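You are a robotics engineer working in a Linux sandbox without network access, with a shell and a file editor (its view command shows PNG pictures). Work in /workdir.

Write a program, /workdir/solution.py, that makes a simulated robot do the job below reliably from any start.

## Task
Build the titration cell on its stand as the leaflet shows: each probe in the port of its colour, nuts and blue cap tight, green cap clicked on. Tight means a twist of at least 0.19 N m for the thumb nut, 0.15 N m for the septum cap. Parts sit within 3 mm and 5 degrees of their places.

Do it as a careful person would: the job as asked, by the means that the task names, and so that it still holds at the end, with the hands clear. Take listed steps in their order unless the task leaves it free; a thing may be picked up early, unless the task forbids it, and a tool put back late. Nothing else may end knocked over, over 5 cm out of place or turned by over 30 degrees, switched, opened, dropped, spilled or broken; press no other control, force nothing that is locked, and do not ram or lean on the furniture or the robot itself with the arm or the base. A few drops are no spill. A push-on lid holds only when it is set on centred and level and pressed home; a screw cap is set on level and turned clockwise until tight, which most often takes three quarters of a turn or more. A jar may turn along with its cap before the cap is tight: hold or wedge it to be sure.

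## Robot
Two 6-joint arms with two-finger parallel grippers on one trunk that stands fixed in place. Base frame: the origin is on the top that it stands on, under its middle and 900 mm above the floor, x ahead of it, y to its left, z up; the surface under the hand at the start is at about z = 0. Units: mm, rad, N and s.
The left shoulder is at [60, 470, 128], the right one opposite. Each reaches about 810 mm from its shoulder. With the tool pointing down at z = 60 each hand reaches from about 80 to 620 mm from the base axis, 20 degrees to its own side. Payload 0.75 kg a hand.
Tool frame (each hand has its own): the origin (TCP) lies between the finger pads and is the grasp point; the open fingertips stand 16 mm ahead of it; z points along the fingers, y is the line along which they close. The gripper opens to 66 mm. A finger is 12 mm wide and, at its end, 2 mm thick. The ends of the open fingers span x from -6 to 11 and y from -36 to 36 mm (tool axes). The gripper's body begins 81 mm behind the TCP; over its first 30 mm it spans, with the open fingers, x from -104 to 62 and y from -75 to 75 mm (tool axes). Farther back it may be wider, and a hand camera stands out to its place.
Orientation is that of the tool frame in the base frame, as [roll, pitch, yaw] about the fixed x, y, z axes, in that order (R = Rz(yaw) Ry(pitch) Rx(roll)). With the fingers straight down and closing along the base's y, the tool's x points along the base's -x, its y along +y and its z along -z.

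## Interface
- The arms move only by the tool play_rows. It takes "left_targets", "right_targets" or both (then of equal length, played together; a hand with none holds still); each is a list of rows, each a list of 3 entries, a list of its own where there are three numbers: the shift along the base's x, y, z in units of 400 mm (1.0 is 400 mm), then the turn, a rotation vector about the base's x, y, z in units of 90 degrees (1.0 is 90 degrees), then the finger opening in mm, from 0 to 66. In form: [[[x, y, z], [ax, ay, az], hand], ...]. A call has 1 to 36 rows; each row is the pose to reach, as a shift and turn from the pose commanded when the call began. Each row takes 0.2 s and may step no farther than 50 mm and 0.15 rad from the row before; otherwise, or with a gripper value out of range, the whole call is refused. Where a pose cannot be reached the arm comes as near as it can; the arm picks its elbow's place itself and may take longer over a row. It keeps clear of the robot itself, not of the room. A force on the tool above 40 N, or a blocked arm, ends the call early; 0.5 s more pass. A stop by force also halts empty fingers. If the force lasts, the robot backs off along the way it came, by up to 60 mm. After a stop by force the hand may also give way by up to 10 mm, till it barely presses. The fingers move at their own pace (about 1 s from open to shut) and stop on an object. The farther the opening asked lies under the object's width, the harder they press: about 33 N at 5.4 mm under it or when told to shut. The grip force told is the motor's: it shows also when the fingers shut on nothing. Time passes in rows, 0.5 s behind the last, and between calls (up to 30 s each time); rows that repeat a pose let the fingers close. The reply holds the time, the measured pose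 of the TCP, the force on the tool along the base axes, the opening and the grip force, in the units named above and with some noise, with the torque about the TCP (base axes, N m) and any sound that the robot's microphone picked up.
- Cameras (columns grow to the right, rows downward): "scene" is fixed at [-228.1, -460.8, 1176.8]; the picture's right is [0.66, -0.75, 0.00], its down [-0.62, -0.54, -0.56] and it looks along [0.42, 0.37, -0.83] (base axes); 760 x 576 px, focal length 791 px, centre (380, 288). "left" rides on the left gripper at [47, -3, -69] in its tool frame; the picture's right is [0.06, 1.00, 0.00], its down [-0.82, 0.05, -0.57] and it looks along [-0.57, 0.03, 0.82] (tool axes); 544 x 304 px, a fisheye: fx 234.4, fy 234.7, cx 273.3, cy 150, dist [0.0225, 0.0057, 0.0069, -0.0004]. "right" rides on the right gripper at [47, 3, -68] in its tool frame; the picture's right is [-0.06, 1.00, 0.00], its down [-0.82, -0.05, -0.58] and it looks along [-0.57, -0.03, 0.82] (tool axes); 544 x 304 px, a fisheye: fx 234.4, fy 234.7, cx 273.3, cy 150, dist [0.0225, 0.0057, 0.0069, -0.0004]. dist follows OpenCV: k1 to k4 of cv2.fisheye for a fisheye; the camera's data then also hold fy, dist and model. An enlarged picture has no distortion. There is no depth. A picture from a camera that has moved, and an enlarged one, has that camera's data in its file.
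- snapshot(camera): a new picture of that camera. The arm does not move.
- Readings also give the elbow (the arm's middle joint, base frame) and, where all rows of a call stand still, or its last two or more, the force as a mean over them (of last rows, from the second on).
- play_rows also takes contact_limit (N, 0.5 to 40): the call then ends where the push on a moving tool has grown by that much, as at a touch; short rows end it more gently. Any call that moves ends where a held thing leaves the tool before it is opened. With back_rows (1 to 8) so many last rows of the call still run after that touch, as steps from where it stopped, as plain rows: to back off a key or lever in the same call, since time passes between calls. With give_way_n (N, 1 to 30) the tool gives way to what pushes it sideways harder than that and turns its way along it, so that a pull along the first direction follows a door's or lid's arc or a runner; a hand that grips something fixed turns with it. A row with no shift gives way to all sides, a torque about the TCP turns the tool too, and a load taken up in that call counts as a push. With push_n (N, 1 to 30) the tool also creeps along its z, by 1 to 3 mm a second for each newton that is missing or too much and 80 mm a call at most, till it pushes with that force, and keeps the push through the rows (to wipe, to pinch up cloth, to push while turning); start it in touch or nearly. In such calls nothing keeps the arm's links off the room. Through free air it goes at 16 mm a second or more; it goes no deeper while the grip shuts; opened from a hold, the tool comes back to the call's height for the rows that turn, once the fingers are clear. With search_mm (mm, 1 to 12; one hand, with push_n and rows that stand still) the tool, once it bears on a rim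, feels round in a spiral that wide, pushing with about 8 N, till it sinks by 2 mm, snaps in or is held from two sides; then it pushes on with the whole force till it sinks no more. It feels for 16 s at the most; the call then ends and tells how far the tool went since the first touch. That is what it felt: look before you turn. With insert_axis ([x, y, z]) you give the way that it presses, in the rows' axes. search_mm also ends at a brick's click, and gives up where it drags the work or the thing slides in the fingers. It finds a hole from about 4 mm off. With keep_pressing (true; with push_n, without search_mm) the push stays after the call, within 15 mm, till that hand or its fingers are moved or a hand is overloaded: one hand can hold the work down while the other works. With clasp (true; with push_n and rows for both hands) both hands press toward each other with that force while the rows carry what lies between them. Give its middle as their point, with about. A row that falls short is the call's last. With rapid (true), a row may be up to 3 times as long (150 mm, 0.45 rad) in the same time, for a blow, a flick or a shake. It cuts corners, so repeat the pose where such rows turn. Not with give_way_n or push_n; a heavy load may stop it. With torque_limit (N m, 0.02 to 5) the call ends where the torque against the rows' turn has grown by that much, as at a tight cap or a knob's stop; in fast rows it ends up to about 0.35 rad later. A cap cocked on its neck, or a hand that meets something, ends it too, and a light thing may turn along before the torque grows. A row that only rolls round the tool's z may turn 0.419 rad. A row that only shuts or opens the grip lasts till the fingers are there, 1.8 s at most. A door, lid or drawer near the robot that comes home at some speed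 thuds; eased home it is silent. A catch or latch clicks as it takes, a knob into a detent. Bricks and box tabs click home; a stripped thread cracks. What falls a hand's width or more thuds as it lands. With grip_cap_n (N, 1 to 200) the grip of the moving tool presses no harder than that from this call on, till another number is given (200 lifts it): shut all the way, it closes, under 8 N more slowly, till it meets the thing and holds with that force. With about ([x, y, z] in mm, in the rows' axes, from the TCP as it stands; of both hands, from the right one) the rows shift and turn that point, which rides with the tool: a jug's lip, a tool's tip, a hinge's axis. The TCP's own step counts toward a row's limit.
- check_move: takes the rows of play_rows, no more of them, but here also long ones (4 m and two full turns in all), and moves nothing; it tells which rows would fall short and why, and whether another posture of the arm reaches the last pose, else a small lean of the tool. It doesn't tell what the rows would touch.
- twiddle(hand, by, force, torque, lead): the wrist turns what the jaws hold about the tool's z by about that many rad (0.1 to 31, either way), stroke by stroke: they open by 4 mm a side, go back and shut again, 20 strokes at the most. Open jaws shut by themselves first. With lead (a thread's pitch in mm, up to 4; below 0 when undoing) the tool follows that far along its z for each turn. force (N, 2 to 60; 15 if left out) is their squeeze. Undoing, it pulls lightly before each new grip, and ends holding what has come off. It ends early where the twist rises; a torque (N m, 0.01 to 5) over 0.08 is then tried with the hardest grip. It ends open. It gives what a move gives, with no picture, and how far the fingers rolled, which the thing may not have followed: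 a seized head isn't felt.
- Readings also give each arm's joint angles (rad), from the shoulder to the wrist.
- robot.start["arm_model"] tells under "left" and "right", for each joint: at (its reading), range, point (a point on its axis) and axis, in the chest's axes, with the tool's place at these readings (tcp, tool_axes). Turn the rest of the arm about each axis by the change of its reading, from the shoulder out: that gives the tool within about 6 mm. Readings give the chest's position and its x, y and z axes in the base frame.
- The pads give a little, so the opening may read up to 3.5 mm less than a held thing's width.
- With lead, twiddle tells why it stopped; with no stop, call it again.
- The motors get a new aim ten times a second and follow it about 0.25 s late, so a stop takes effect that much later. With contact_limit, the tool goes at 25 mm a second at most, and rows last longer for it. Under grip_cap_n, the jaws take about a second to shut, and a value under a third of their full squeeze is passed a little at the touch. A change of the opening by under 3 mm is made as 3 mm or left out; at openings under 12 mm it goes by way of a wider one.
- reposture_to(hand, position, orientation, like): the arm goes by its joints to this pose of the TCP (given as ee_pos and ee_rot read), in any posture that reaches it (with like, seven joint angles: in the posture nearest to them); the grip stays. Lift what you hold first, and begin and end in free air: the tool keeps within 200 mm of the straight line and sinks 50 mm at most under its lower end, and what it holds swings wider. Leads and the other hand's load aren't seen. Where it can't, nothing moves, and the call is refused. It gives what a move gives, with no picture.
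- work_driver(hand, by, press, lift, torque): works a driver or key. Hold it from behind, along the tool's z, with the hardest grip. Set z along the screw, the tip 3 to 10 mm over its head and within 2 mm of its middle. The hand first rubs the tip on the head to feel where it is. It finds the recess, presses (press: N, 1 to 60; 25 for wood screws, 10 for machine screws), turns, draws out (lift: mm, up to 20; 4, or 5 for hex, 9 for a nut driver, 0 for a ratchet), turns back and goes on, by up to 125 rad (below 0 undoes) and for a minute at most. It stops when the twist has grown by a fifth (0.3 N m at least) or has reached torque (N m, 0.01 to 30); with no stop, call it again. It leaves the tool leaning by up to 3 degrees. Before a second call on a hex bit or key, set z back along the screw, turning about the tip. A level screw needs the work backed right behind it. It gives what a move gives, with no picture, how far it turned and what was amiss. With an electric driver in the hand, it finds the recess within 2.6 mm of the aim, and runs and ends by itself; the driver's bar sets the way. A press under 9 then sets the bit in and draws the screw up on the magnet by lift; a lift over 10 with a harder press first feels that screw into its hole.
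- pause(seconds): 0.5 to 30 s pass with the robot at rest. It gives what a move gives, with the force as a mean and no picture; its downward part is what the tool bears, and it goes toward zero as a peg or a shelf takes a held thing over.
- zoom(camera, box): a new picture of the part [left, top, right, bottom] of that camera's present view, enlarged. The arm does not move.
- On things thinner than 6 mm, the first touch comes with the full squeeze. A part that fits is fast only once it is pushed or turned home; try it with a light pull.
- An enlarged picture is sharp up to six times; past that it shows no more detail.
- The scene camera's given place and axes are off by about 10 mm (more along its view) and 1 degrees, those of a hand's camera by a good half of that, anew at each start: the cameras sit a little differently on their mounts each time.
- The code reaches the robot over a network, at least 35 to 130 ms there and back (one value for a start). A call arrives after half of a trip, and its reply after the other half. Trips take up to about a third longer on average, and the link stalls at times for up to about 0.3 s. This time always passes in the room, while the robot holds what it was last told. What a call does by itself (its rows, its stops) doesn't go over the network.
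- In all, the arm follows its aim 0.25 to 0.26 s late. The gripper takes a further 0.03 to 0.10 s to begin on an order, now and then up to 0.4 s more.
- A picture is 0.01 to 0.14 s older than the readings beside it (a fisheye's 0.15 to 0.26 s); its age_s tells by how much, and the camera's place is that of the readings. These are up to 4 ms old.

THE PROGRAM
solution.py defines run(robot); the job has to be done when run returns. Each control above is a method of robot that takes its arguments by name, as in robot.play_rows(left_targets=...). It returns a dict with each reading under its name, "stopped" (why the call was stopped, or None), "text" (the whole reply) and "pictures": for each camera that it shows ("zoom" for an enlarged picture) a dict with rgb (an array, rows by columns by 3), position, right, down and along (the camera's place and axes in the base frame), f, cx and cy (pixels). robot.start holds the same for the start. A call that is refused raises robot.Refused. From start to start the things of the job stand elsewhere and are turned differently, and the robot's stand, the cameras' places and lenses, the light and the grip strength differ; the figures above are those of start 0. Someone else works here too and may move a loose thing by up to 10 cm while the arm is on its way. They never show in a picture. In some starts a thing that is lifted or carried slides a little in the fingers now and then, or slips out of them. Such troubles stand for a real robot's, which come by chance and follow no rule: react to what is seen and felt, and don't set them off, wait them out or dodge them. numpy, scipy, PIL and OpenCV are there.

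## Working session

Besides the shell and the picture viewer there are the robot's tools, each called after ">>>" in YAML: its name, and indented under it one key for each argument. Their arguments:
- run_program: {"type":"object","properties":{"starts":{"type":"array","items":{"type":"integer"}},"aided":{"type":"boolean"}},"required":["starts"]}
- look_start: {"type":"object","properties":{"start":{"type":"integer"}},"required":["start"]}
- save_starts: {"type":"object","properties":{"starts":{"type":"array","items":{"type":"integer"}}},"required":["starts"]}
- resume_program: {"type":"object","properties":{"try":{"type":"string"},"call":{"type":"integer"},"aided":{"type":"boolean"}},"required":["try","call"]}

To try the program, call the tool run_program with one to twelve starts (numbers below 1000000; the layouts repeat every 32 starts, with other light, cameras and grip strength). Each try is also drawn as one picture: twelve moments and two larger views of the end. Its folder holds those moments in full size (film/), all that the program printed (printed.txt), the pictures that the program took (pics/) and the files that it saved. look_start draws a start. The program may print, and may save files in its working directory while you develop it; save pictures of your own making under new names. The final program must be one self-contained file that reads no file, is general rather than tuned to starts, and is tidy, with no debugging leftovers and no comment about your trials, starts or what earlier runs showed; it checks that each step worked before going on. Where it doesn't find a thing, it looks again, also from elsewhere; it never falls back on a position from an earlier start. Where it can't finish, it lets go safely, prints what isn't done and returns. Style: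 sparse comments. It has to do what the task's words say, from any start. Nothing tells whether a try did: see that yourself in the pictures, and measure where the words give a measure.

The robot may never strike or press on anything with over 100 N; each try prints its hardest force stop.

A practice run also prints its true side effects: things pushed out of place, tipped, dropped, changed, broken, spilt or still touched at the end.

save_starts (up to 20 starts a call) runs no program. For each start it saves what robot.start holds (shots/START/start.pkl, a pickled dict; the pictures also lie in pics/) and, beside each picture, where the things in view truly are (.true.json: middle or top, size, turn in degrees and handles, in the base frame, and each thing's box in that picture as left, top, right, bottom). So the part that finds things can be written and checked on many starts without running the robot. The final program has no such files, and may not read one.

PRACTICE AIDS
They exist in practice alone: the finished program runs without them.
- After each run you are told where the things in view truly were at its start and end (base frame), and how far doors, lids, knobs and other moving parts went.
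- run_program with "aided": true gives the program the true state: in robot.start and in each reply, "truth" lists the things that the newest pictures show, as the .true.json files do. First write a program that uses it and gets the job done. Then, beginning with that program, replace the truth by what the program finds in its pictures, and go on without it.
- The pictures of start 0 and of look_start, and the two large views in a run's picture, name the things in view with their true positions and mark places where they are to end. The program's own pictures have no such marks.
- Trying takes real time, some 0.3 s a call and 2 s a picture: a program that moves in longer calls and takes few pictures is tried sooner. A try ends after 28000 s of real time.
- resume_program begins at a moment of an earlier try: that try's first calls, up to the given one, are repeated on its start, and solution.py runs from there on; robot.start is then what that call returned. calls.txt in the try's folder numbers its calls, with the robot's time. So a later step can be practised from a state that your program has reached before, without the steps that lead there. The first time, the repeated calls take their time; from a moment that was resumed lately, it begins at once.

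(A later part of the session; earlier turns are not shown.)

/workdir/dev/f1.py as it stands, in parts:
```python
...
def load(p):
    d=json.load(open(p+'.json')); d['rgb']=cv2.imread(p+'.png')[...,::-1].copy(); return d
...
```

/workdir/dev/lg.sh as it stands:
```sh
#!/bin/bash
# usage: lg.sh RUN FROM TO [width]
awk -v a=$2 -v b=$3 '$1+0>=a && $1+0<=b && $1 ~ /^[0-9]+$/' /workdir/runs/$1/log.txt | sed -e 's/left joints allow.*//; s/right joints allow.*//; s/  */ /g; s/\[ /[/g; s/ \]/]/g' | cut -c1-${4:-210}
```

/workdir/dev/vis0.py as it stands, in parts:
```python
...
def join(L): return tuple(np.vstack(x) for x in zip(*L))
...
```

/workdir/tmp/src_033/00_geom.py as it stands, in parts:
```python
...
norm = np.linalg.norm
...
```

```bash
cd /workdir; dev/sm.sh 033_start5 | cut -c1-2500; dev/lg.sh 033_start5 500 548 200 | grep -v 'nut true'
```

```text
== 033_start5: Stopped: the green cap cannot be found Not done: green cap calls 1177 cpu 92 real 3307 
; 39 centring ring l12 e-1 s-1.0 <++ t0.1 a0.8 z-1.0>; 65 glass l0 [70 FIND glass] [71 trouble the glass was not where it had been]; 71 glass l12 e-0 s-0.5 <+. t0.3 a0.5 z-0.5>; 97 cross r33 s-0.4; 123 cross l13 s-0.5 <+. t0.1 a0.8 z-0.1>; 154 seal ring l0 e1 s-1.2 <++ t0.1 a1.0 z-1.0>; 179 head l0 [196 trouble stopped in row 7 (left hand): the force on the tool changed by as much as was aske] e13 s6.0 <++ t0.1 a0.1 z-1.1>; 202 nut r42* s-1.2; 225 nut l12 e2 s-2.3; 248 nut l0 T5.55 F; 288 nut r45 e5 e-0 s-2.1; 316 nut l0 T5.55 F; 359 nut r33 e5 e-1 s-2.4; 384 nut l0 T5.55 F; 427 nut l0 T0.74 T; 447 nut l0 T0.25 T; 471 nut l0 T0.43 T; 507 nut l0 [539 trouble the fingers found nothing to turn]; 541 nut l0 [545 trouble the nut was not where it had been]; 545 nut l0 T0.01 T; 560 septum l24 e4 e-0 s-0.1 <++ t0.5 a0.5 z-0.2>;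 585 blue cap r40 e4 s-0.3; 609 blue cap l0 T1.40 F; 633 blue cap l0 T0.68 T; 650 drain tube l24 e-0 s-0.3 <++ t0.2 a0.3 z0.0>; 674 drying tube l33 e1 s0.1 <++ t0.2 a0.4 z-0.2>; 700 dosing tip l45 e2 s-0.3 <.+ t0.2 a0.2 z-0.2>; 729 electrode r40 e3 s-0.4 <.+ t0.3 a0.1 z-0.2>; 756 green cap l0 e2 HEARD:snap s-1.9 [784 FIND green cap] [819 trouble the green cap cannot be found] [819 FIND green cap] [855 trouble the green cap cannot be found] [855 FIND green cap] [895 trouble the green cap cannot be found] [895 FIND green cap] [937 trouble the green cap cannot be found] [937 FIND green cap] [978 trouble the green cap cannot be found] [978 FIND green cap] [1017 trouble the green cap cannot be found] [1017 FIND green cap] [1057 trouble the green cap cannot be found] [1057 FIND green cap] [1096 trouble the green cap cannot be found] [1096 FIND green cap] [1138 trouble the green cap cannot be found] [1138 FIND green cap] [1176 trouble the green cap cannot be found] [1176 SKIPPED green cap the green cap cannot be found]
500 . play l 2 t974 p [360.1 151.9 157.] F [3.8 -5.7 4.8] Mz 0.27 q0.15 w 23.10 24.90 
501 . play l 2 t975 p [360.1 151.9 157.1] F [1.7 -2.7 0.9] Mz 0.30 q0.11 w 23.10 25.10 
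502 . play l 2 t976 p [360.1 151.9 157.1] F [0.1 -2.1 -0.6] Mz 0.31 q0.06 w 23.10 24.80 
503 . play l 2 t978 p [360.1 151.9 157.] F [2.4 -2.2 0.] Mz 0.30 q0.01 w 23.10 25.00 
504 . play l 1 t979 p [360.2 152. 157.1] F [0. 0.1 -0.3] Mz 0.05 q-0.02 w 35.40 0.10 
504 turned 0.43 True
505 . play l 5 t980 p [360.7 152.4 191.3] F [0. 0.1 -2.8] Mz -0.04 q-0.01 w 35.40 0.00 
506 # s f1681 rack98/0 head91/0 drai100/0 gree100/0 nut84/1 nut72/0 nut82/0 sept100/0!(13) stan81/1
507 # l f219 fing89/0 rack100/0 head93/0 gree86/0 nut89/1 nut76/2 stan73/3!(11)
507 TURN nut 2.50
507 PICK nut left slope 0 [263. 84. 147.]
508 . play l 7 t983 p [264.7 89.2 192.4] F [1.7 -2.7 -0.7] Mz -0.01 q0.11 w 44.20 0.10 
509 # l f419 fing98/0 rack71/0 head95/0 drai100/0 dryi100/0 nut81/0 stan83/0!(8)
510 . play l 3 t984 p [265.5 88. 179.7] F [-0.2 -0.1 2.1] Mz 0.00 q0.11 w 44.20 0.20 
511 # l f418 fing98/0 rack98/2 head95/1 drai100/1 dryi100/0!(7) nut73/0 stan86/0!(8)
512 . play l 5 t986 p [266.2 87.2 157.5] F [0.5 -0.2 2.8] Mz 0.00 q0.11 w 44.20 0.10 
513 . play l 3 t988 p [265.6 87.4 156.2] F [-0.8 4.6 -1.7] Mz 0.01 q0.11 w 44.20 0.00 
514 . play l 2 t989 p [265.7 87.4 156.3] F [1. -1.7 -0.1] Mz 0.03 q0.11 w 44.20 0.00 
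515 . play l 8 t991 p [265.2 87. 156.4] F [0.2 1.1 -1.4] Mz -0.02 q2.69 w 44.20 0.00 
516 . play l 1 t992 p [265.8 87.1 156.4] F [0.5 -1.1 -0.9] Mz 0.04 q2.70 w 24.10 24.70 
517 . play l 35 t994 p [265.9 86.2 156.6] F [1.5 -1.1 -0.2] Mz -0.16 q2.68 w 24.50 24.70 stopped in row 4 (left hand): the torque grew by the amount asked; the commanded pose is now the measured one s
518 . play l 2 t995 p [265.9 86.2 156.6] F [-0.5 -2.8 0.7] Mz 0.29 q2.68 w 24.10 24.10 
519 . play l 2 t996 p [265.8 85.9 156.6] F [-1.6 1.2 1.6] Mz 0.30 q2.63 w 24.50 25.10 
520 . play l 2 t997 p [265.3 85.6 156.8] F [0.6 -3.6 0.] Mz 0.25 q2.57 w 24.50 24.90 
521 . play l 2 t998 p [265.1 84.8 156.8] F [1.5 -3.1 -0.3] Mz 0.24 q2.52 w 24.10 25.00 
522 . play l 2 t999 p [264.5 84.2 156.8] F [0.1 -1.6 -0.2] Mz 0.17 q2.47 w 23.80 25.10 
523 . play l 4 t1000 p [263.2 83.4 156.7] F [0.1 -2.4 0.2] Mz 0.13 q2.36 w 22.80 24.50 
524 . play l 4 t1002 p [262. 83. 156.9] F [-2.2 -3. -0.6] Mz 0.21 q2.28 w 22.40 25.00 
525 . play l 4 t1003 p [261.4 82.2 156.9] F [-1.5 -1.4 0.2] Mz 0.30 q2.18 w 22.80 24.90 
526 . play l 2 t1004 p [260.6 81.9 156.9] F [-0.2 -5.7 -0.6] Mz 0.24 q2.13 w 22.10 25.40 
527 . play l 2 t1005 p [259.9 81.4 156.9] F [-1.6 -4.7 0.7] Mz 0.16 q2.06 w 21.80 24.20 
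528 . play l 4 t1007 p [257.5 81.2 156.8] F [-1.3 -7. 3.6] Mz -0.14 q1.94 w 19.40 24.90 
529 . play l 4 t1008 p [256.2 81.1 156.7] F [-3.3 -4.5 2.6] Mz -0.01 q1.85 w 18.40 24.80 
530 . play l 35 t1010 p [249.7 77.7 156.4] F [-1.2 0.8 -0.4] Mz -0.03 q1.55 w 0.00 17.30 stopped in row 6 (left hand): the held thing left the tool; the commanded pose is now the measured one stopped 
531 . play l 2 t1011 p [249.7 77.8 156.4] F [-1.6 2.8 -1.1] Mz 0.01 q1.51 w 0.00 17.80 
532 . play l 2 t1012 p [249.7 77.8 156.5] F [-1.1 -0.7 0.9] Mz 0.03 q1.46 w 0.00 17.80 
533 . play l 4 t1014 p [249.2 78.1 156.5] F [-1.7 2.1 0.5] Mz 0.04 q1.37 w 0.00 17.70 
534 . play l 35 t1022 p [244.2 75.5 154.1] F [-1.9 -0.5 -0.7] Mz 0.00 q-1.33 w 0.00 17.30 
535 . play l 17 t1026 p [246.2 76.6 153.9] F [0. -3.7 0.2] Mz -0.02 q-2.61 w 0.00 17.90 
536 . play l 1 t1028 p [231.3 66.7 154.8] F [-4.5 -7.7 -3.3] Mz -0.12 q-2.62 w 33.30 0.10 
537 . play l 15 t1032 p [280.1 97.4 159.1] F [5.1 9.7 14.4] Mz -0.24 q2.64 w 34.00 0.00 
538 . play l 1 t1033 p [266.9 88.3 159.3] F [-0.1 0.5 2.2] Mz -0.02 q2.66 w 0.00 18.90 
539 . play l 1 t1034 p [276. 90.1 159.8] F [4. -2. 0.2] Mz 0.05 q2.68 w 43.20 0.10 
539 trouble the fingers found nothing to turn
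540 . play l 1 t1035 p [276.1 90.1 159.8] F [4.4 -1.1 0.7] Mz 0.06 q2.68 w 43.20 0.10 
541 . play l 5 t1037 p [275.5 90.9 190.5] F [0.1 0.9 -2.8] Mz -0.02 q2.68 w 44.20 0.00 
541 TURN nut 2.50
541 PICK nut left slope 0 [263. 84. 147.]
542 . play l 17 t1041 p [270.2 88.7 191.6] F [-3.5 5. -2.1] Mz -0.03 q0.99 w 44.20 0.10 
543 . play l 10 t1044 p [265.2 87.9 192.9] F [-1.3 3.2 -1.5] Mz 0.01 q0.12 w 44.20 0.10 
544 # l f416 fing100/0 rack97/1 head10/0!(41) drai100/0 dryi100/0!(14) nut3/0!(100) stan5/0!(8)
545 # l f358 fing98/0 rack94/3 head89/15 drai100/0 dosi100/0 dryi85/0 nut76/0 nut100/0 stan92/1!(10)
545 trouble the nut was not where it had been
545 TURN nut 2.50
545 PICK nut left slope 0 [239. 100. 147.]
546 . play l 5 t1046 p [242. 102.7 191.8] F [2.6 -4.8 0.8] Mz 0.02 q-0.04 w 44.20 0.00 
547 # l f414 fing97/0 rack100/1 head93/0 drai100/0!(13) nut83/1 sept97/6 stan84/1!(8)
548 . play l 3 t1047 p [242.7 104.5 180.6] F [3.5 -6.4 1.8] Mz 0.02 q-0.04 w 44.20 0.10 
```

```bash
cd /workdir/dev; cat > tq2.py <<'E'
import pickle,numpy as np,glob,re,sys
for r in sys.argv[1:]:
    calls=pickle.load(open('../runs/'+r+'/calls.pkl','rb')); print(r)
    n=0
    while n<len(calls):
        name,k,rep=calls[n]; n+=1
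        if name=='play_rows' and 'torque grew' in (rep['stopped'] or ''):
            side='left' if 'left_targets' in k else 'right'; p0=np.array(rep[side+'_ee_pos']); o=[]; w0=rep[side+'_width']; n0=n
            def st(rp): return next(([*u['centre'][:2],u.get('turn',u.get('yaw',0))] for u in rp.get('truth') or [] if u['name']=='cell stirrer stand'),None)
            s0=st(rep); last=rep
            while n<len(calls) and calls[n][0]=='play_rows' and calls[n][2][side+'_width']<w0+2 and 'torque_limit' not in calls[n][1]:
                last=calls[n][2]; o.append('%d'%round(100*last[side+'_moment'][2])); n+=1
            s1=st(last)
            print('  ',n0,'w%.0f g%.0f'%(w0,rep[side+'_grasp_force']),' '.join(o),'| moved %.1f dw %.1f'%(np.linalg.norm((np.array(last[side+'_ee_pos'])-p0)[:2]),last[side+'_width']-w0), np.subtract(s1,s0) if s0 and s1 else '')
E
python tq2.py 033_start{1,5,6,7,9,10,12,13,15,18,36} 032_start{0,3,4} | cut -c1-150; python -c "
import pickle;c=pickle.load(open('../runs/033_start5/calls.pkl','rb'));print([u for u in c[520][2]['truth'] if 'nut' in u['name'] or 'stand' in u['name']][:2])"
```

```text
033_start1
   398 w24 g33 27 30 27 28 31 32 | moved 0.3 dw 0.0 [0. 0. 0.]
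   420 w23 g33 15 14 18 21 18 18 19 18 22 27 22 26 29 27 24 29 | moved 3.6 dw -0.2 [0. 0. 0.]
   450 w25 g33 9 14 16 15 14 18 16 18 18 21 22 19 25 14 10 7 21 24 28 28 30 36 | moved 0.5 dw -1.8 [0. 0. 0.]
   486 w23 g33 22 50 | moved 0.1 dw 0.0 [0. 0. 0.]
   569 w29 g33 17 41 | moved 0.0 dw 0.0 [0. 0. 0.]
033_start5
   438 w24 g25 21 26 30 31 37 | moved 0.3 dw 0.0 [0. 0. 0.]
   457 w24 g25 15 12 22 19 24 21 30 25 31 27 | moved 1.0 dw 0.0 [0. 0. 0.]
   480 w25 g24 14 19 17 15 16 15 22 19 23 24 18 21 21 19 19 -3 18 26 24 27 30 31 30 | moved 1.0 dw -1.7 [0. 0. 0.]
   517 w24 g25 29 30 25 24 17 13 21 30 24 16 -14 -1 | moved 11.0 dw -6.1 [ 0.  0. -1.]
   554 w24 g25 30 42 | moved 0.3 dw 0.0 [0. 0. 0.]
   644 w29 g25 15 45 | moved 0.1 dw 0.0 [0. 0. 0.]
033_start6
   384 w25 g33 21 23 25 25 32 29 28 25 | moved 0.6 dw 0.0 [0. 0. 0.]
   406 w24 g33 18 16 20 19 23 22 29 32 28 24 | moved 1.1 dw 0.0 [0. 0. 0.]
   429 w23 g33 14 17 13 18 15 15 18 17 18 20 19 21 20 20 26 25 23 25 21 25 19 26 26 29 27 | moved 0.5 dw 0.0 [0. 0. 0.]
   467 w23 g33 18 43 | moved 0.1 dw 0.2 [0. 0. 0.]
   554 w30 g33 29 46 | moved 0.1 dw 0.0 [0. 0. 0.]
033_start7
   450 w24 g32 18 24 27 27 30 30 33 | moved 0.1 dw 0.0 [0. 0. 0.]
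   471 w25 g32 12 14 16 18 18 20 23 24 21 24 24 29 23 29 | moved 0.0 dw 0.0 [0. 0. 0.]
   500 w24 g32 12 11 14 17 17 20 6 20 24 20 21 22 20 20 17 19 27 26 28 25 24 24 29 | moved 1.6 dw -1.1 [0. 0. 0.]
   536 w23 g32 22 48 | moved 0.0 dw 0.0 [0. 0. 0.]
   623 w30 g32 23 35 | moved 0.0 dw 0.0 [0. 0. 0.]
033_start9
   395 w25 g33 23 25 23 28 31 31 | moved 0.1 dw 0.0 [0. 0. 0.]
   415 w24 g33 17 26 19 22 20 20 25 27 29 27 29 | moved 0.6 dw 0.0 [0. 0. 0.]
   439 w25 g32 17 14 14 19 20 23 21 24 28 25 25 26 23 23 29 | moved 0.8 dw 0.0 [0. 0. 0.]
   467 w24 g33 29 50 | moved 0.2 dw 0.0 [0. 0. 0.]
   545 w29 g33 24 29 47 | moved 0.1 dw 0.0 [0. 0. 0.]
033_start10
   420 w25 g33 17 21 26 23 26 26 28 22 8 9 27 29 31 36 | moved 1.9 dw -1.8 [0. 0. 0.]
   447 w24 g32 14 15 14 16 14 17 18 17 20 22 20 22 26 27 27 30 28 | moved 0.1 dw 0.2 [0. 1. 0.]
   477 w24 g33 15 18 15 13 14 16 20 19 23 27 27 27 29 31 | moved 0.6 dw -0.1 [0. 0. 0.]
   505 w25 g33 9 42 | moved 0.0 dw 0.0 [0. 0. 0.]
   589 w29 g33 19 29 44 | moved 0.1 dw 0.0 [0. 0. 0.]
033_start12
   379 w25 g24 24 25 23 31 29 35 | moved 0.1 dw 0.3 [0. 0. 0.]
   402 w24 g24 25 25 23 28 25 23 24 26 | moved 0.4 dw 0.0 [0. 0. 0.]
   423 w23 g24 14 18 14 20 17 20 23 23 26 28 28 28 25 | moved 1.9 dw 0.0 [0. 0. 0.]
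   449 w23 g24 31 36 35 | moved 0.4 dw 0.2 [0. 0. 0.]
   537 w29 g24 22 27 25 32 | moved 0.9 dw 0.0 [0. 0. 0.]
033_start13
   371 w24 g33 15 19 22 26 27 31 35 | moved 0.7 dw 0.0 [0. 0. 0.]
   393 w23 g33 17 15 17 22 22 22 25 24 29 24 31 | moved 0.6 dw 0.0 [0. 0. 0.]
   417 w25 g33 19 17 18 23 25 22 25 29 29 27 | moved 0.2 dw 0.0 [0. 0. 0.]
   440 w25 g33 14 27 23 10 10 17 38 37 | moved 1.7 dw -2.0 [0. 0. 0.]
   524 w30 g33 9 40 | moved 0.2 dw 0.0 [0. 0. 0.]
033_start15
   608 w24 g34 23 28 27 22 33 31 38 | moved 0.5 dw 0.0 [0. 0. 0.]
   630 w23 g33 19 19 15 17 17 16 21 21 23 24 26 26 25 26 27 | moved 1.8 dw 0.0 [0. 0. 0.]
   658 w24 g33 19 19 18 20 20 24 22 23 24 3 7 | moved 1.1 dw -0.7 [0. 0. 0.]
   670 w23 g32 22 24 26 27 28 27 29 29 | moved 0.4 dw 0.0 [0. 0. 0.]
   692 w23 g33 18 29 32 46 | moved 0.3 dw 0.4 [0. 0. 0.]
   800 w29 g33 20 49 | moved 0.0 dw 0.0 [0. 0. 0.]
033_start18
   475 w23 g26 19 25 23 24 26 33 27 32 | moved 0.4 dw 0.0 [0. 0. 0.]
   498 w24 g26 18 21 24 23 26 19 27 25 24 22 31 | moved 1.1 dw 0.0 [0. 0. 0.]
   524 w24 g26 17 17 18 17 22 22 21 19 19 21 22 23 22 29 25 28 30 | moved 1.1 dw -0.2 [0. 0. 0.]
   554 w24 g26 33 38 36 | moved 0.6 dw 0.4 [0. 0. 0.]
   635 w29 g26 22 32 37 | moved 0.8 dw 0.0 [0. 0. 0.]
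033_start36
   546 w24 g33 24 27 31 31 32 | moved 0.1 dw 0.0 [0. 0. 0.]
   565 w25 g33 12 14 11 14 14 20 17 21 25 22 25 23 26 26 23 27 | moved 0.3 dw 0.0 [0. 0. 0.]
   595 w24 g33 16 19 18 21 23 24 28 27 27 28 28 | moved 0.2 dw 0.0 [0. 0. 0.]
   619 w23 g33 18 46 | moved 0.2 dw 0.0 [0. 0. 0.]
   720 w29 g33 28 51 | moved 0.3 dw 0.0 [0. 0. 0.]
032_start0
   420 w23 g33 23 18 29 28 33 | moved 0.1 dw 0.0 [0. 0. 0.]
   438 w23 g33 13 18 18 16 21 21 22 26 23 25 30 27 30 | moved 3.5 dw 0.0 [0. 1. 0.]
   465 w24 g33 16 17 18 22 28 27 21 24 24 24 21 24 26 31 32 | moved 2.8 dw 0.0 [0. 0. 0.]
   492 w24 g33 31 57 | moved 0.1 dw 0.0 [0. 0. 0.]
   595 w29 g33 21 54 | moved 0.0 dw 0.0 [0. 0. 0.]
032_start3
   474 w25 g33 16 21 29 27 28 10 19 24 28 31 31 | moved 2.1 dw -1.7 [0. 0. 0.]
   498 w25 g33 16 19 18 22 27 23 22 26 35 28 | moved 0.0 dw 0.0 [0. 0. 0.]
   520 w25 g33 14 14 17 14 14 16 19 18 19 16 20 19 23 20 27 23 27 26 28 31 | moved 0.7 dw 0.1 [0. 0. 0.]
   552 w24 g33 1 13 19 25 38 48 | moved 0.1 dw -1.3 [0. 0. 0.]
   657 w29 g33 17 44 | moved 0.1 dw 0.0 [0. 0. 0.]
032_start4
   574 w23 g32 8 8 9 11 15 19 13 22 19 26 16 22 21 19 21 19 14 17 16 15 14 8 16 14 7 12 12 16 10 12 | moved 2.4 dw 0.0 [0. 0. 0.]
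   605 w23 g33 29 54 | moved 0.0 dw 0.0 [0. 0. 0.]
   619 w25 g33 32 37 25 | moved 0.4 dw 0.2 [0. 0. 0.]
   635 w24 g33 42 | moved 0.1 dw 0.0 [0. 0. 0.]
   649 w25 g32 10 17 -2 3 | moved 1.2 dw -1.2 [0. 0. 0.]
   654 w23 g33 12 38 44 | moved 0.5 dw 0.2 [0. 0. 0.]
   755 w29 g33 23 36 | moved 0.1 dw 0.0 [0. 0. 0.]
[{'name': 'cell stirrer stand', 'centre': [291.0, 147.0, 77.0], 'size': [160.0, 170.0, 153.0], 'yaw': -86.0, 'tilt': 0, 'foot_top_z': [0.0, 153.0]}, {'name': 'thumb nut', 'centre': [262.0, 88.0, 147.0], 'size': [26.0, 26.0, 17.0], 'yaw': -7.0, 'tilt': 0, 'foot_top_z': [139.0, 156.0]}]
```

```bash
cd /workdir; dev/sm.sh 033_start18 033_start10 | cut -c1-2500; dev/lg.sh 033_start18 205 232 220 | grep -v '#'
```

```text
== 033_start18: Not done: cross, head calls 768 cpu 41 real 2535 
; 40 centring ring l12 e-0 s-1.1 <-+ t0.1 a0.3 z-1.1>; 64 glass l0 e3 s3.0 <+. t0.5 a0.7 z-0.5>; 89 cross r40 s-0.2; 113 cross l13 s0.4 <+. t0.4 a2.2 z-0.5>; 143 cross l13 s-0.9 <+. t0.3 a2.6 z0.1>; 166 cross l13 s-1.1 <+. t0.5 a2.0 z-0.2>; 190 seal ring l0 e3 s3.0 <+- t0.3 a1.0 z0.7>; 214 head l0 e4 s2.9 <++ t4.6 a0.2 z2.5>; 236 head l0 e3 s2.6 <++ t4.6 a0.5 z2.4>; 248 head l0 e3 s2.3 <++ t4.3 a0.5 z2.2>; 260 nut l0 e1 s-2.3; 278 nut l0 T5.55 F; 319 nut l40 e4 s-1.1; 339 nut l0 T5.55 F; 380 nut r24 [408 FIND stand] e11 [416 FEEL 11.03] e4 s4.3; 420 nut l0 T5.55 F; 464 nut l0 T0.74 T; 487 nut l0 T0.29 T; 513 nut l0 T0.40 T; 545 nut l0 T0.02 T; 561 septum l24 e2 s1.3 <++ t0.2 a0.3 z-0.3>; 585 blue cap l33 e6 s1.8; 604 blue cap l0 T1.40 F; 624 blue cap l0 T0.65 T; 642 drain tube l24 e0 s-0.8 <++ t0.2 a0.3 z-0.3>; 667 drying tube l24 e5 s-0.0 <++ t0.2 a0.3 z-0.0>; 689 dosing tip l40 e-1 s-0.6 <++ t0.1 a0.5 z-0.2>; 712 electrode r40 e2 s-0.8 <.+ t0.2 a0.1 z-0.3>; 739 green cap l40 e3 HEARD:snap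 s-13.2 <++ t0.2 a0.1 z0.2>
== 033_start10: Not done: cross calls 716 cpu 40 real 2477 
[38 DRAG [ 57. -33.] [-15. -30.] [] [304. -51.] -91]; 52 centring ring r12 e-1 s-1.4 <++ t0.1 a0.3 z-1.0>; 79 glass r24 e8 [100 trouble the glass does not go down into its ring] s1.8; 115 glass l24 e8 s0.3 <-. t0.0 a0.0 z0.0>; 144 cross r13 s-0.8 <+. t0.2 a1.3 z-0.6>; 172 seal ring l24 e1 s0.1 <++ t0.3 a0.7 z-0.5>; 198 head l24 e28 [220 FEEL 25.59] e-0 s-0.4 <++ t0.1 a1.0 z-0.8>; 227 nut r0 e2 s-1.8; 250 nut r0 T5.55 F; 290 nut r0 e2 s-0.5 T5.55 F; 346 nut r0 e1 s-1.4; 364 nut r0 T5.55 F; 405 nut r0 T1.05 T; 438 nut r0 T0.41 T; 468 nut r0 T0.24 T; 495 nut r0 T0.01 T; 511 septum l24 e1 s0.4 <++ t0.3 a0.5 z-0.2>; 536 blue cap r12 e6 s3.7; 558 blue cap r0 T1.40 F; 578 blue cap r0 T0.64 T; 596 dosing tip r0 e4 s3.5 <-+ t0.1 a0.4 z0.1>; 618 electrode r0 e1 s0.4 <-+ t0.1 a0.3 z0.0>; 643 drying tube r0 e0 s0.3 <++ t0.2 a0.5 z-0.1>; 668 drain tube r0 e0 s0.3 <-+ t0.2 a0.3 z-0.0>; 691 green cap r0 e2 HEARD:snap s-0.1 <++ t0.2 a0.2 z0.3>
205 . play l 3 t367 p [265.4 171.2 145.3] F [0.9 -1.4 2.2] Mz -0.01 q-0.14 w 9.00 26.00 
206 . play l 3 t368 p [264.5 172.3 144.7] F [-2.7 3.6 -1.8] Mz 0.02 q-0.14 w 9.00 26.30 
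207 . play l 3 t370 p [264.3 171.1 144.7] F [1.4 -0.3 -1.4] Mz -0.04 q-0.14 w 9.00 26.10 
208 . play l 5 t371 p [264.1 170.3 136.7] F [0.7 -1.9 5.3] Mz -0.03 q-0.15 w 9.00 26.10 
208 entered 3.45
209 . play l 4 t373 p [264.3 170.5 136.2] F [0.2 0.6 9.] Mz 0.01 q-0.15 w 9.00 26.20 
209 seated 2.95
210 . play l 2 t374 p [264.4 170.6 136.2] F [-0.2 -0.2 0.5] Mz -0.02 q-0.16 w 9.00 25.80 
211 . play l 1 t375 p [264.5 170.8 136.3] F [-0.4 -0.1 -1.1] Mz 0.04 q-0.16 w 19.20 0.00 
212 . play l 6 t377 p [264.1 171.2 185.9] F [0.6 -0.1 -2.9] Mz -0.04 q-0.15 w 19.20 0.10 
213 seal ring true [220. 150. 123.] tilt5 z[111.0, 136.0] est-true [0.2 -3. -2.9] | stand e [0.9 -3.3 0.9]
214 seal ring true [220. 150. 123.] tilt5 z[111.0, 136.0] est-true [0.1 -3. -2.9] | stand e [0.9 -3.3 1.]
214 ended [(True, False), (False, True)] [-0.25 -0.15 0.87 0.81 -0.65 0.7]
214 STEP head real 597 cpu 17
214 PICK head left slope 0 [530. 461. 16.]
215 . play l 22 t382 p [521.8 471.6 103.] F [-6.5 0.1 -0.5] Mz 0.01 q-0.82 w 43.20 0.10 
216 head true [528. 464. 16.] tilt0 z[0.0, 32.0] est-true [1.7 -2.7 -0.4] | stand e [0.7 -3.3 1.]
217 . play l 6 t384 p [521.4 471.4 57.9] F [0.9 -0.5 2.8] Mz 0.01 q-0.82 w 43.20 0.00 
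218 head true [528. 464. 16.] tilt0 z[0.0, 32.0] est-true [1.7 -2.6 -0.4] | stand e [0.8 -3.3 0.9]
219 . play l 5 t386 p [522. 470.6 33.3] F [1.6 -0.2 2.4] Mz -0.01 q-0.82 w 43.20 0.10 
220 . play l 1 t387 p [521.9 471. 32.8] F [1.8 0.2 5.7] Mz 0.05 q-0.82 w 21.60 26.00 
220 PLACE head [220.69 147.76 125.45]
221 . play l 7 t389 p [520. 471.9 98.] F [0. -0.6 -6.4] Mz -0.01 q-0.82 w 21.60 25.90 
222 head true [527. 465. 81.] tilt0 z[64.0, 98.0] est-true [0.9 -3.7 -0.4] inhand [0.3 -0.5 0.2 0.6 0.2 -0.3] | stand e [0.8 -3.3 1.]
223 . play l 26 t396 p [227.9 150.9 215.1] F [2.9 -5.8 0.2] Mz 0.04 q1.03 w 21.60 25.80 
224 head true [232. 150. 198.] tilt1 z[181.0, 215.0] est-true [0.7 -2.7 -0.2] inhand [0.3 0.1 -0.2 -0.1 -0.1 -0.3] | stand e [0.8 -3.3 1.]
225 . play l 4 t397 p [227.8 151.3 196.7] F [2.6 -6.1 -0.2] Mz 0.01 q1.03 w 21.60 26.40 
226 head true [232. 151. 180.] tilt1 z[163.0, 197.0] est-true [0.2 -3.5 -0.7] inhand [0.4 0.3 -0.2 -0.2 -0.1 -0.3] | stand e [0.7 -3.4 1.]
227 head true [232. 151. 180.] tilt1 z[163.0, 197.0] est-true [0.2 -3.2 -0.5] inhand [0.3 0.2 -0.2 -0.2 -0.1 -0.3] | stand e [0.7 -3.4 1.]
228 . play l 3 t399 p [228.6 151.5 191.4] F [-1. 0.1 0.2] Mz 0.03 q1.02 w 21.60 26.30 
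229 . play l 5 t400 p [228.7 151.2 181.2] F [-0.3 -1.9 1.5] Mz -0.01 q1.02 w 21.60 25.90 
230 . play l 7 t403 p [229.6 150.6 162.9] F [0.5 0.8 10.] Mz 0.00 q1.02 w 21.60 25.70 
230 entered 4.10
231 . play l 5 t404 p [229.5 150.9 161.5] F [0. 0.3 6.6] Mz -0.01 q1.01 w 21.60 26.10 
231 seated 2.86
232 . play l 2 t405 p [229.6 151.3 161.5] F [0.2 1.4 -1.6] Mz 0.00 q1.01 w 21.60 26.20 
```

```bash
cd /workdir; python - <<'E'
import pickle,numpy as np,glob,re
calls=pickle.load(open('runs/033_start18/calls.pkl','rb'))
for n in list(range(200,214))+[230,231,236,277,300,310,379,400,463]:
    name,k,rep=calls[n-1]
    print(n,name[:4],[(u['name'][:6],u['centre'],u['tilt']) for u in rep.get('truth') or [] if u['name'] in('seal ring','glass titration cell','cell head')])
E
dev/lg.sh 033_start18 190 214 200 | grep -E 'true|#'; for r in runs/03[23]_*; do dev/sm.sh $(basename $r) | grep -o 'seal ring [lr][^;]*' | tr '\n' ';'; done; echo; for r in runs/03[23]_*; do dev/sm.sh $(basename $r) | grep -o 'glass [lr][^;]*' | tr '\n' ';'; done
```

```text
200 zoom [('glass ', [222.0, 152.0, 79.0], 0), ('seal r', [220.0, 151.0, 171.0], 3), ('cell h', [528.0, 464.0, 16.0], 0)]
201 zoom [('glass ', [222.0, 152.0, 79.0], 0), ('seal r', [220.0, 151.0, 171.0], 3), ('cell h', [528.0, 464.0, 16.0], 0)]
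202 play [('glass ', [222.0, 152.0, 79.0], 0), ('seal r', [220.0, 151.0, 137.0], 0), ('cell h', [528.0, 464.0, 16.0], 0)]
203 zoom [('glass ', [222.0, 152.0, 79.0], 0), ('seal r', [220.0, 151.0, 136.0], 0), ('cell h', [528.0, 464.0, 16.0], 0)]
204 zoom [('glass ', [222.0, 152.0, 79.0], 0), ('seal r', [220.0, 151.0, 136.0], 0), ('cell h', [528.0, 464.0, 16.0], 0)]
205 play [('glass ', [222.0, 152.0, 79.0], 0), ('seal r', [221.0, 150.0, 132.0], 0), ('cell h', [528.0, 464.0, 16.0], 0)]
206 play [('glass ', [222.0, 152.0, 79.0], 0), ('seal r', [220.0, 151.0, 131.0], 0), ('cell h', [528.0, 464.0, 16.0], 0)]
207 play [('glass ', [222.0, 152.0, 79.0], 0), ('seal r', [220.0, 150.0, 131.0], 0), ('cell h', [528.0, 464.0, 16.0], 0)]
208 play [('glass ', [222.0, 152.0, 79.0], 0), ('seal r', [220.0, 150.0, 125.0], 3), ('cell h', [528.0, 464.0, 16.0], 0)]
209 play [('glass ', [222.0, 152.0, 79.0], 0), ('seal r', [220.0, 150.0, 125.0], 3), ('cell h', [528.0, 464.0, 16.0], 0)]
210 play [('glass ', [222.0, 152.0, 79.0], 0), ('seal r', [220.0, 150.0, 125.0], 3), ('cell h', [528.0, 464.0, 16.0], 0)]
211 play [('glass ', [222.0, 152.0, 79.0], 0), ('seal r', [220.0, 150.0, 123.0], 5), ('cell h', [528.0, 464.0, 16.0], 0)]
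212 play [('glass ', [222.0, 152.0, 79.0], 0), ('seal r', [220.0, 150.0, 123.0], 5), ('cell h', [528.0, 464.0, 16.0], 0)]
213 zoom [('glass ', [222.0, 152.0, 79.0], 0), ('seal r', [220.0, 150.0, 123.0], 5), ('cell h', [528.0, 464.0, 16.0], 0)]
230 play [('glass ', [222.0, 151.0, 79.0], 1), ('seal r', [219.0, 148.0, 124.0], 3), ('cell h', [233.0, 150.0, 146.0], 3)]
231 play [('glass ', [221.0, 151.0, 79.0], 1), ('seal r', [219.0, 149.0, 123.0], 4), ('cell h', [233.0, 150.0, 144.0], 4)]
236 zoom [('glass ', [221.0, 150.0, 79.0], 0), ('seal r', [219.0, 149.0, 123.0], 5), ('cell h', [233.0, 151.0, 144.0], 5)]
277 play [('glass ', [221.0, 150.0, 79.0], 0), ('seal r', [219.0, 149.0, 123.0], 4), ('cell h', [234.0, 150.0, 144.0], 4)]
300 play [('glass ', [221.0, 150.0, 79.0], 0), ('seal r', [219.0, 149.0, 122.0], 4), ('cell h', [234.0, 151.0, 144.0], 4)]
310 play [('glass ', [220.0, 150.0, 79.0], 0), ('seal r', [219.0, 149.0, 122.0], 4), ('cell h', [234.0, 151.0, 143.0], 4)]
379 zoom [('glass ', [220.0, 150.0, 79.0], 0), ('seal r', [220.0, 149.0, 119.0], 0), ('cell h', [233.0, 150.0, 141.0], 0)]
400 zoom [('glass ', [220.0, 150.0, 79.0], 0), ('seal r', [220.0, 149.0, 119.0], 0), ('cell h', [233.0, 150.0, 141.0], 0)]
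463 zoom [('glass ', [217.0, 148.0, 79.0], 0), ('seal r', [217.0, 148.0, 119.0], 0), ('cell h', [230.0, 149.0, 141.0], 0)]
190 # s f4557 stan79/1
190 cross true [221. 153. 48.] tilt0 z[42.0, 54.0] est-true [-0.1 -3.1 -0.] | stand e [0.8 -3.3 0.9]
192 # l f332 fing97/0 seal83/0
192 seal ring true [234. 527. 6.] tilt0 z[0.0, 12.0] est-true [0.5 -2.1 -0.1] | stand e [0.8 -3.2 0.9]
194 # l f266 fing97/0 seal86/0
194 seal ring true [234. 527. 6.] tilt0 z[0.0, 12.0] est-true [0.5 -2. -0.1] | stand e [0.9 -3.2 0.9]
198 # s f791 rack98/0 head72/0 elec94/0 drai100/2 dosi100/0 seal100/0 dryi86/0 blue100/0 gree100/0 nut96/0 nut94/0 nut85/0 stan75/0
198 seal ring true [233. 527. 76.] tilt0 z[70.0, 82.0] est-true [0.2 -2.8 -0.4] inhand [-0.3 -0.3 0.1 -0.1 0.9 0.8] | stand e [0.9 -3.2 0.9]
200 # l f235 rack100/0 drai94/1 dosi100/0 seal49/4!(56) dryi66/0 stan79/2 glas73/1 cros70/1
200 seal ring true [220. 151. 171.] tilt3 z[162.0, 181.0] est-true [0.6 -2.6 3.6] inhand [-0.3 -0.2 0.1 -0.1 0.9 0.8] | stand e [0.9 -3.2 0.9]
201 # l f219 rack95/2 drai94/2 dosi100/1 seal95/2 dryi66/0 stan73/1 glas68/0 cros67/0
201 seal ring true [220. 151. 171.] tilt3 z[162.0, 181.0] est-true [0.6 -2.8 -0.2] inhand [2.6 0.7 -0.4 0.1 1.3 -2.8] | stand e [0.9 -3.3 0.9]
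203 # s f3401 head100/1 seal100/1 nut100/1 stan71/1
203 seal ring true [220. 151. 136.] tilt0 z[130.0, 143.0] est-true [1.1 -2.8 -0.2] inhand [2.6 0.8 -0.2 0.2 1.3 -3.1] | stand e [0.9 -3.3 0.9]
204 # l f219 rack95/1 drai100/0 seal95/0 dryi66/0 nut94/2 stan63/0 glas69/0 cros87/0
204 seal ring true [220. 151. 136.] tilt0 z[130.0, 143.0] est-true [0.9 -3.2 -0.2] inhand [2.6 0.6 -0.5 0.2 1.2 -3.] | stand e [0.9 -3.3 0.9]
213 # l f219 fing90/0 rack100/0 elec100/9 drai100/0 dosi100/0 seal67/4 dryi63/1 nut100/1 sept100/2 stan72/0
213 seal ring true [220. 150. 123.] tilt5 z[111.0, 136.0] est-true [0.2 -3. -2.9] | stand e [0.9 -3.3 0.9]
214 # s f3905 head96/2 seal42/8!(55) stan76/0
214 seal ring true [220. 150. 123.] tilt5 z[111.0, 136.0] est-true [0.1 -3. -2.9] | stand e [0.9 -3.3 1.]
seal ring l0 e0 s-1.0 <++ t0.2 a0.6 z-0.7>;seal ring l0 e2 s-0.1 <+. t0.3 a1.2 z-0.5>;seal ring r24 e1 s-1.1 <++ t0.2 a0.3 z-1.0>;seal ring r0 s0.1;seal ring r0 e2 s-0.7 <++ t0.2 a1.5 z-0.2>;seal ring r12 e1 s-1.4 <++ t0.1 a0.7 z-1.0>;seal ring l0 e1 s-0.6 <+. t0.1 a1.0 z-0.4>;seal ring l24 e1 s0.1 <++ t0.3 a0.7 z-0.5>;seal ring l0 e1 s-0.1 <+. t0.2 a0.3 z-0.3>;seal ring l0 e1 s0.1 <+. t0.4 a1.4 z-0.2>;seal ring r12 e2 s-0.7 <++ t0.4 a2.2 z-0.8>;seal ring l0 e3 s3.0 <+- t0.3 a1.0 z0.7>;seal ring r12 e1 s-1.4 <++ t0.2 a1.5 z-1.1>;seal ring l0 e1 s-1.2 <++ t0.1 a1.0 z-1.0>;seal ring l0 e2 s-0.7 <++ t0.1 a0.8 z-0.8>;seal ring l0 e1 s-0.2 <++ t0.2 a1.1 z-0.5>;seal ring l0 e1 s-0.0 <++ t0.2 a0.4 z-0.7>;
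glass l0 e5 s4.6 <+. t0.1 a0.4 z-0.4>;glass l0 e0 s-0.5 <+. t0.3 a1.0 z-0.6>;glass r0 s-0.2;glass r0 e8 s8.6 <-. t0.0 a0.0 z4.3>;glass r0 [207 trouble the fingers missed the glass];glass r0 [218 trouble the fingers missed the glass];glass r0 [226 trouble the fingers missed the glass];glass r0 [229 trouble the glass was not where it had been];glass r0 [236 trouble the fingers missed the glass];glass r0 [245 trouble the fingers missed the glass];glass r0 [253 trouble the fingers missed the glass];glass r0 [263 trouble the fingers missed the glass];glass r0 [271 trouble the fingers missed the glass] [271 SKIPPED glass the fingers missed the glass];glass r51* s2.0;glass r0 e6 s1.1 <+. t0.2 a0.9 z-0.4>;glass r40 s1.3 [126 DRAG [ 57. -33.] [-150. -180.] [] [ 639. -223.] -98] [139 DRAG [ 57. -33.] [-90. -75.] [] [ 566. -315.] -101];glass r0 e10 s10.2 <+. t0.3 a1.5 z0.3>;glass r0 s0.5 [108 DRAG [ 0. 66.] [-45. -90.] [] [ 496. -166.] 128];glass r0 e-1 s-1.8 <+. t0.2 a1.6 z-0.9>;glass l0 e1 s-0.7 <+. t0.2 a1.2 z-0.6>;glass r24 e8 [100 trouble the glass does not go down into its ring] s1.8;glass l24 e8 s0.3 <-. t0.0 a0.0 z0.0>;glass l0 s0.8 [109 trouble stopped in row 3 (left hand): the force on the tool passed its limit at 41 N (the ] [109 DRAG [ 57. -33.] [ 60. -15.] [] [188. 201.] 87] [119 trouble stopped in row 3 (left hand): the force on the tool passed its limit at 42 N (the ] [119 DRAG [ 57. -33.] [ 90. -15.] [] [188. 201.] 87] [128 trouble stopped in row 3 (left hand): the force on the tool passed its limit at 40 N (the ] [128 DRAG [ 57. -33.] [ 90. -15.] [] [188. 201.] 87] [140 trouble the fingers missed the rod] [140 DRAG [ 57. -33.] [ 90. -15.] [] [188. 201.] 87] [152 trouble the fingers missed the rod] [152 DRAG [ 57. -33.] [ 90. -15.] [] [188. 201.] 87] [164 trouble the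 fingers missed the rod] [164 DRAG [ 57. -33.] [ 90. -15.] [] [188. 201.] 88] [176 trouble the fingers missed the rod] [176 DRAG [ 57. -33.] [ 60. -15.] [] [188. 201.] 88] [186 trouble stopped in row 3 (left hand): the force on the tool passed its limit at 46 N (the ] [186 DRAG [ 57. -33.] [ 60. -15.] [] [188. 201.] 88] [195 trouble stopped in row 3 (left hand): the force on the tool passed its limit at 40 N (the ] [195 DRAG [ 57. -33.] [ 60. -15.] [] [188. 201.] 88] [204 trouble stopped in row 3 (left hand): the force on the tool passed its limit at 42 N (the ] [204 DRAG [ 57. -33.] [ 60. -15.] [] [187. 201.] 88] [214 trouble stopped in row 3 (left hand): the force on the tool passed its limit at 45 N (the ] [214 DRAG [ 57. -33.] [ 60. -15.] [] [187. 201.] 88] [223 trouble stopped in row 3 (left hand): the force on the tool passed its limit at 40 N (the ] [223 DRAG [ 57. -33.] [ 60. -15.] [] [187. 201.] 88] [233 trouble stopped in row 3 (left hand): the force on the tool passed its limit at 42 N (the ] [233 DRAG [ 57. -33.] [ 60. -15.] [] [187. 201.] 88] [243 trouble stopped in row 2 (left hand): the force on the tool passed its limit at 40 N (the ] [243 DRAG [ 57. -33.] [ 60. -15.] [] [187. 202.] 88] [255 trouble the fingers missed the rod] [255 DRAG [ 57. -33.] [ 60. -15.] [] [187. 202.] 88] [265 trouble stopped in row 2 (left hand): the force on the tool passed its limit at 46 N (the ];glass l24 e6 s-0.3 <+. t0.7 a1.6 z-0.2>;glass l0 e1 s0.6 <+. t0.2 a0.9 z-0.1>;glass r0 s-0.1;glass r0 e0 s-0.5 <+. t0.4 a0.8 z-0.5>;glass l0 e3 s3.0 <+. t0.5 a0.7 z-0.5>;glass r0 s0.9 [121 DRAG [ 0. 66.] [-45. -90.] [] [ 496. -165.] 129];glass r0 e0 s-0.9 <+. t0.4 a1.4 z-0.8>;glass l0 [70 FIND glass] [71 trouble the glass was not where it had been];glass l12 e-0 s-0.5 <+. t0.3 a0.5 z-0.5>;glass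 l0 [70 FIND glass] [71 trouble the glass was not where it had been];glass l12 e1 s-0.3 <+. t0.2 a2.1 z-0.5>;glass l0 [44 FIND glass] [47 trouble the glass was not where it had been] [47 DRAG [ 57. -33.] [-30. 90.] ['glass'] [285. -45.] -177];glass l0 s-0.0;glass l0 e0 s-0.3 <+. t0.5 a0.5 z0.1>;glass l0 e0 s-0.9 <+. t0.4 a1.9 z-0.5>;
```

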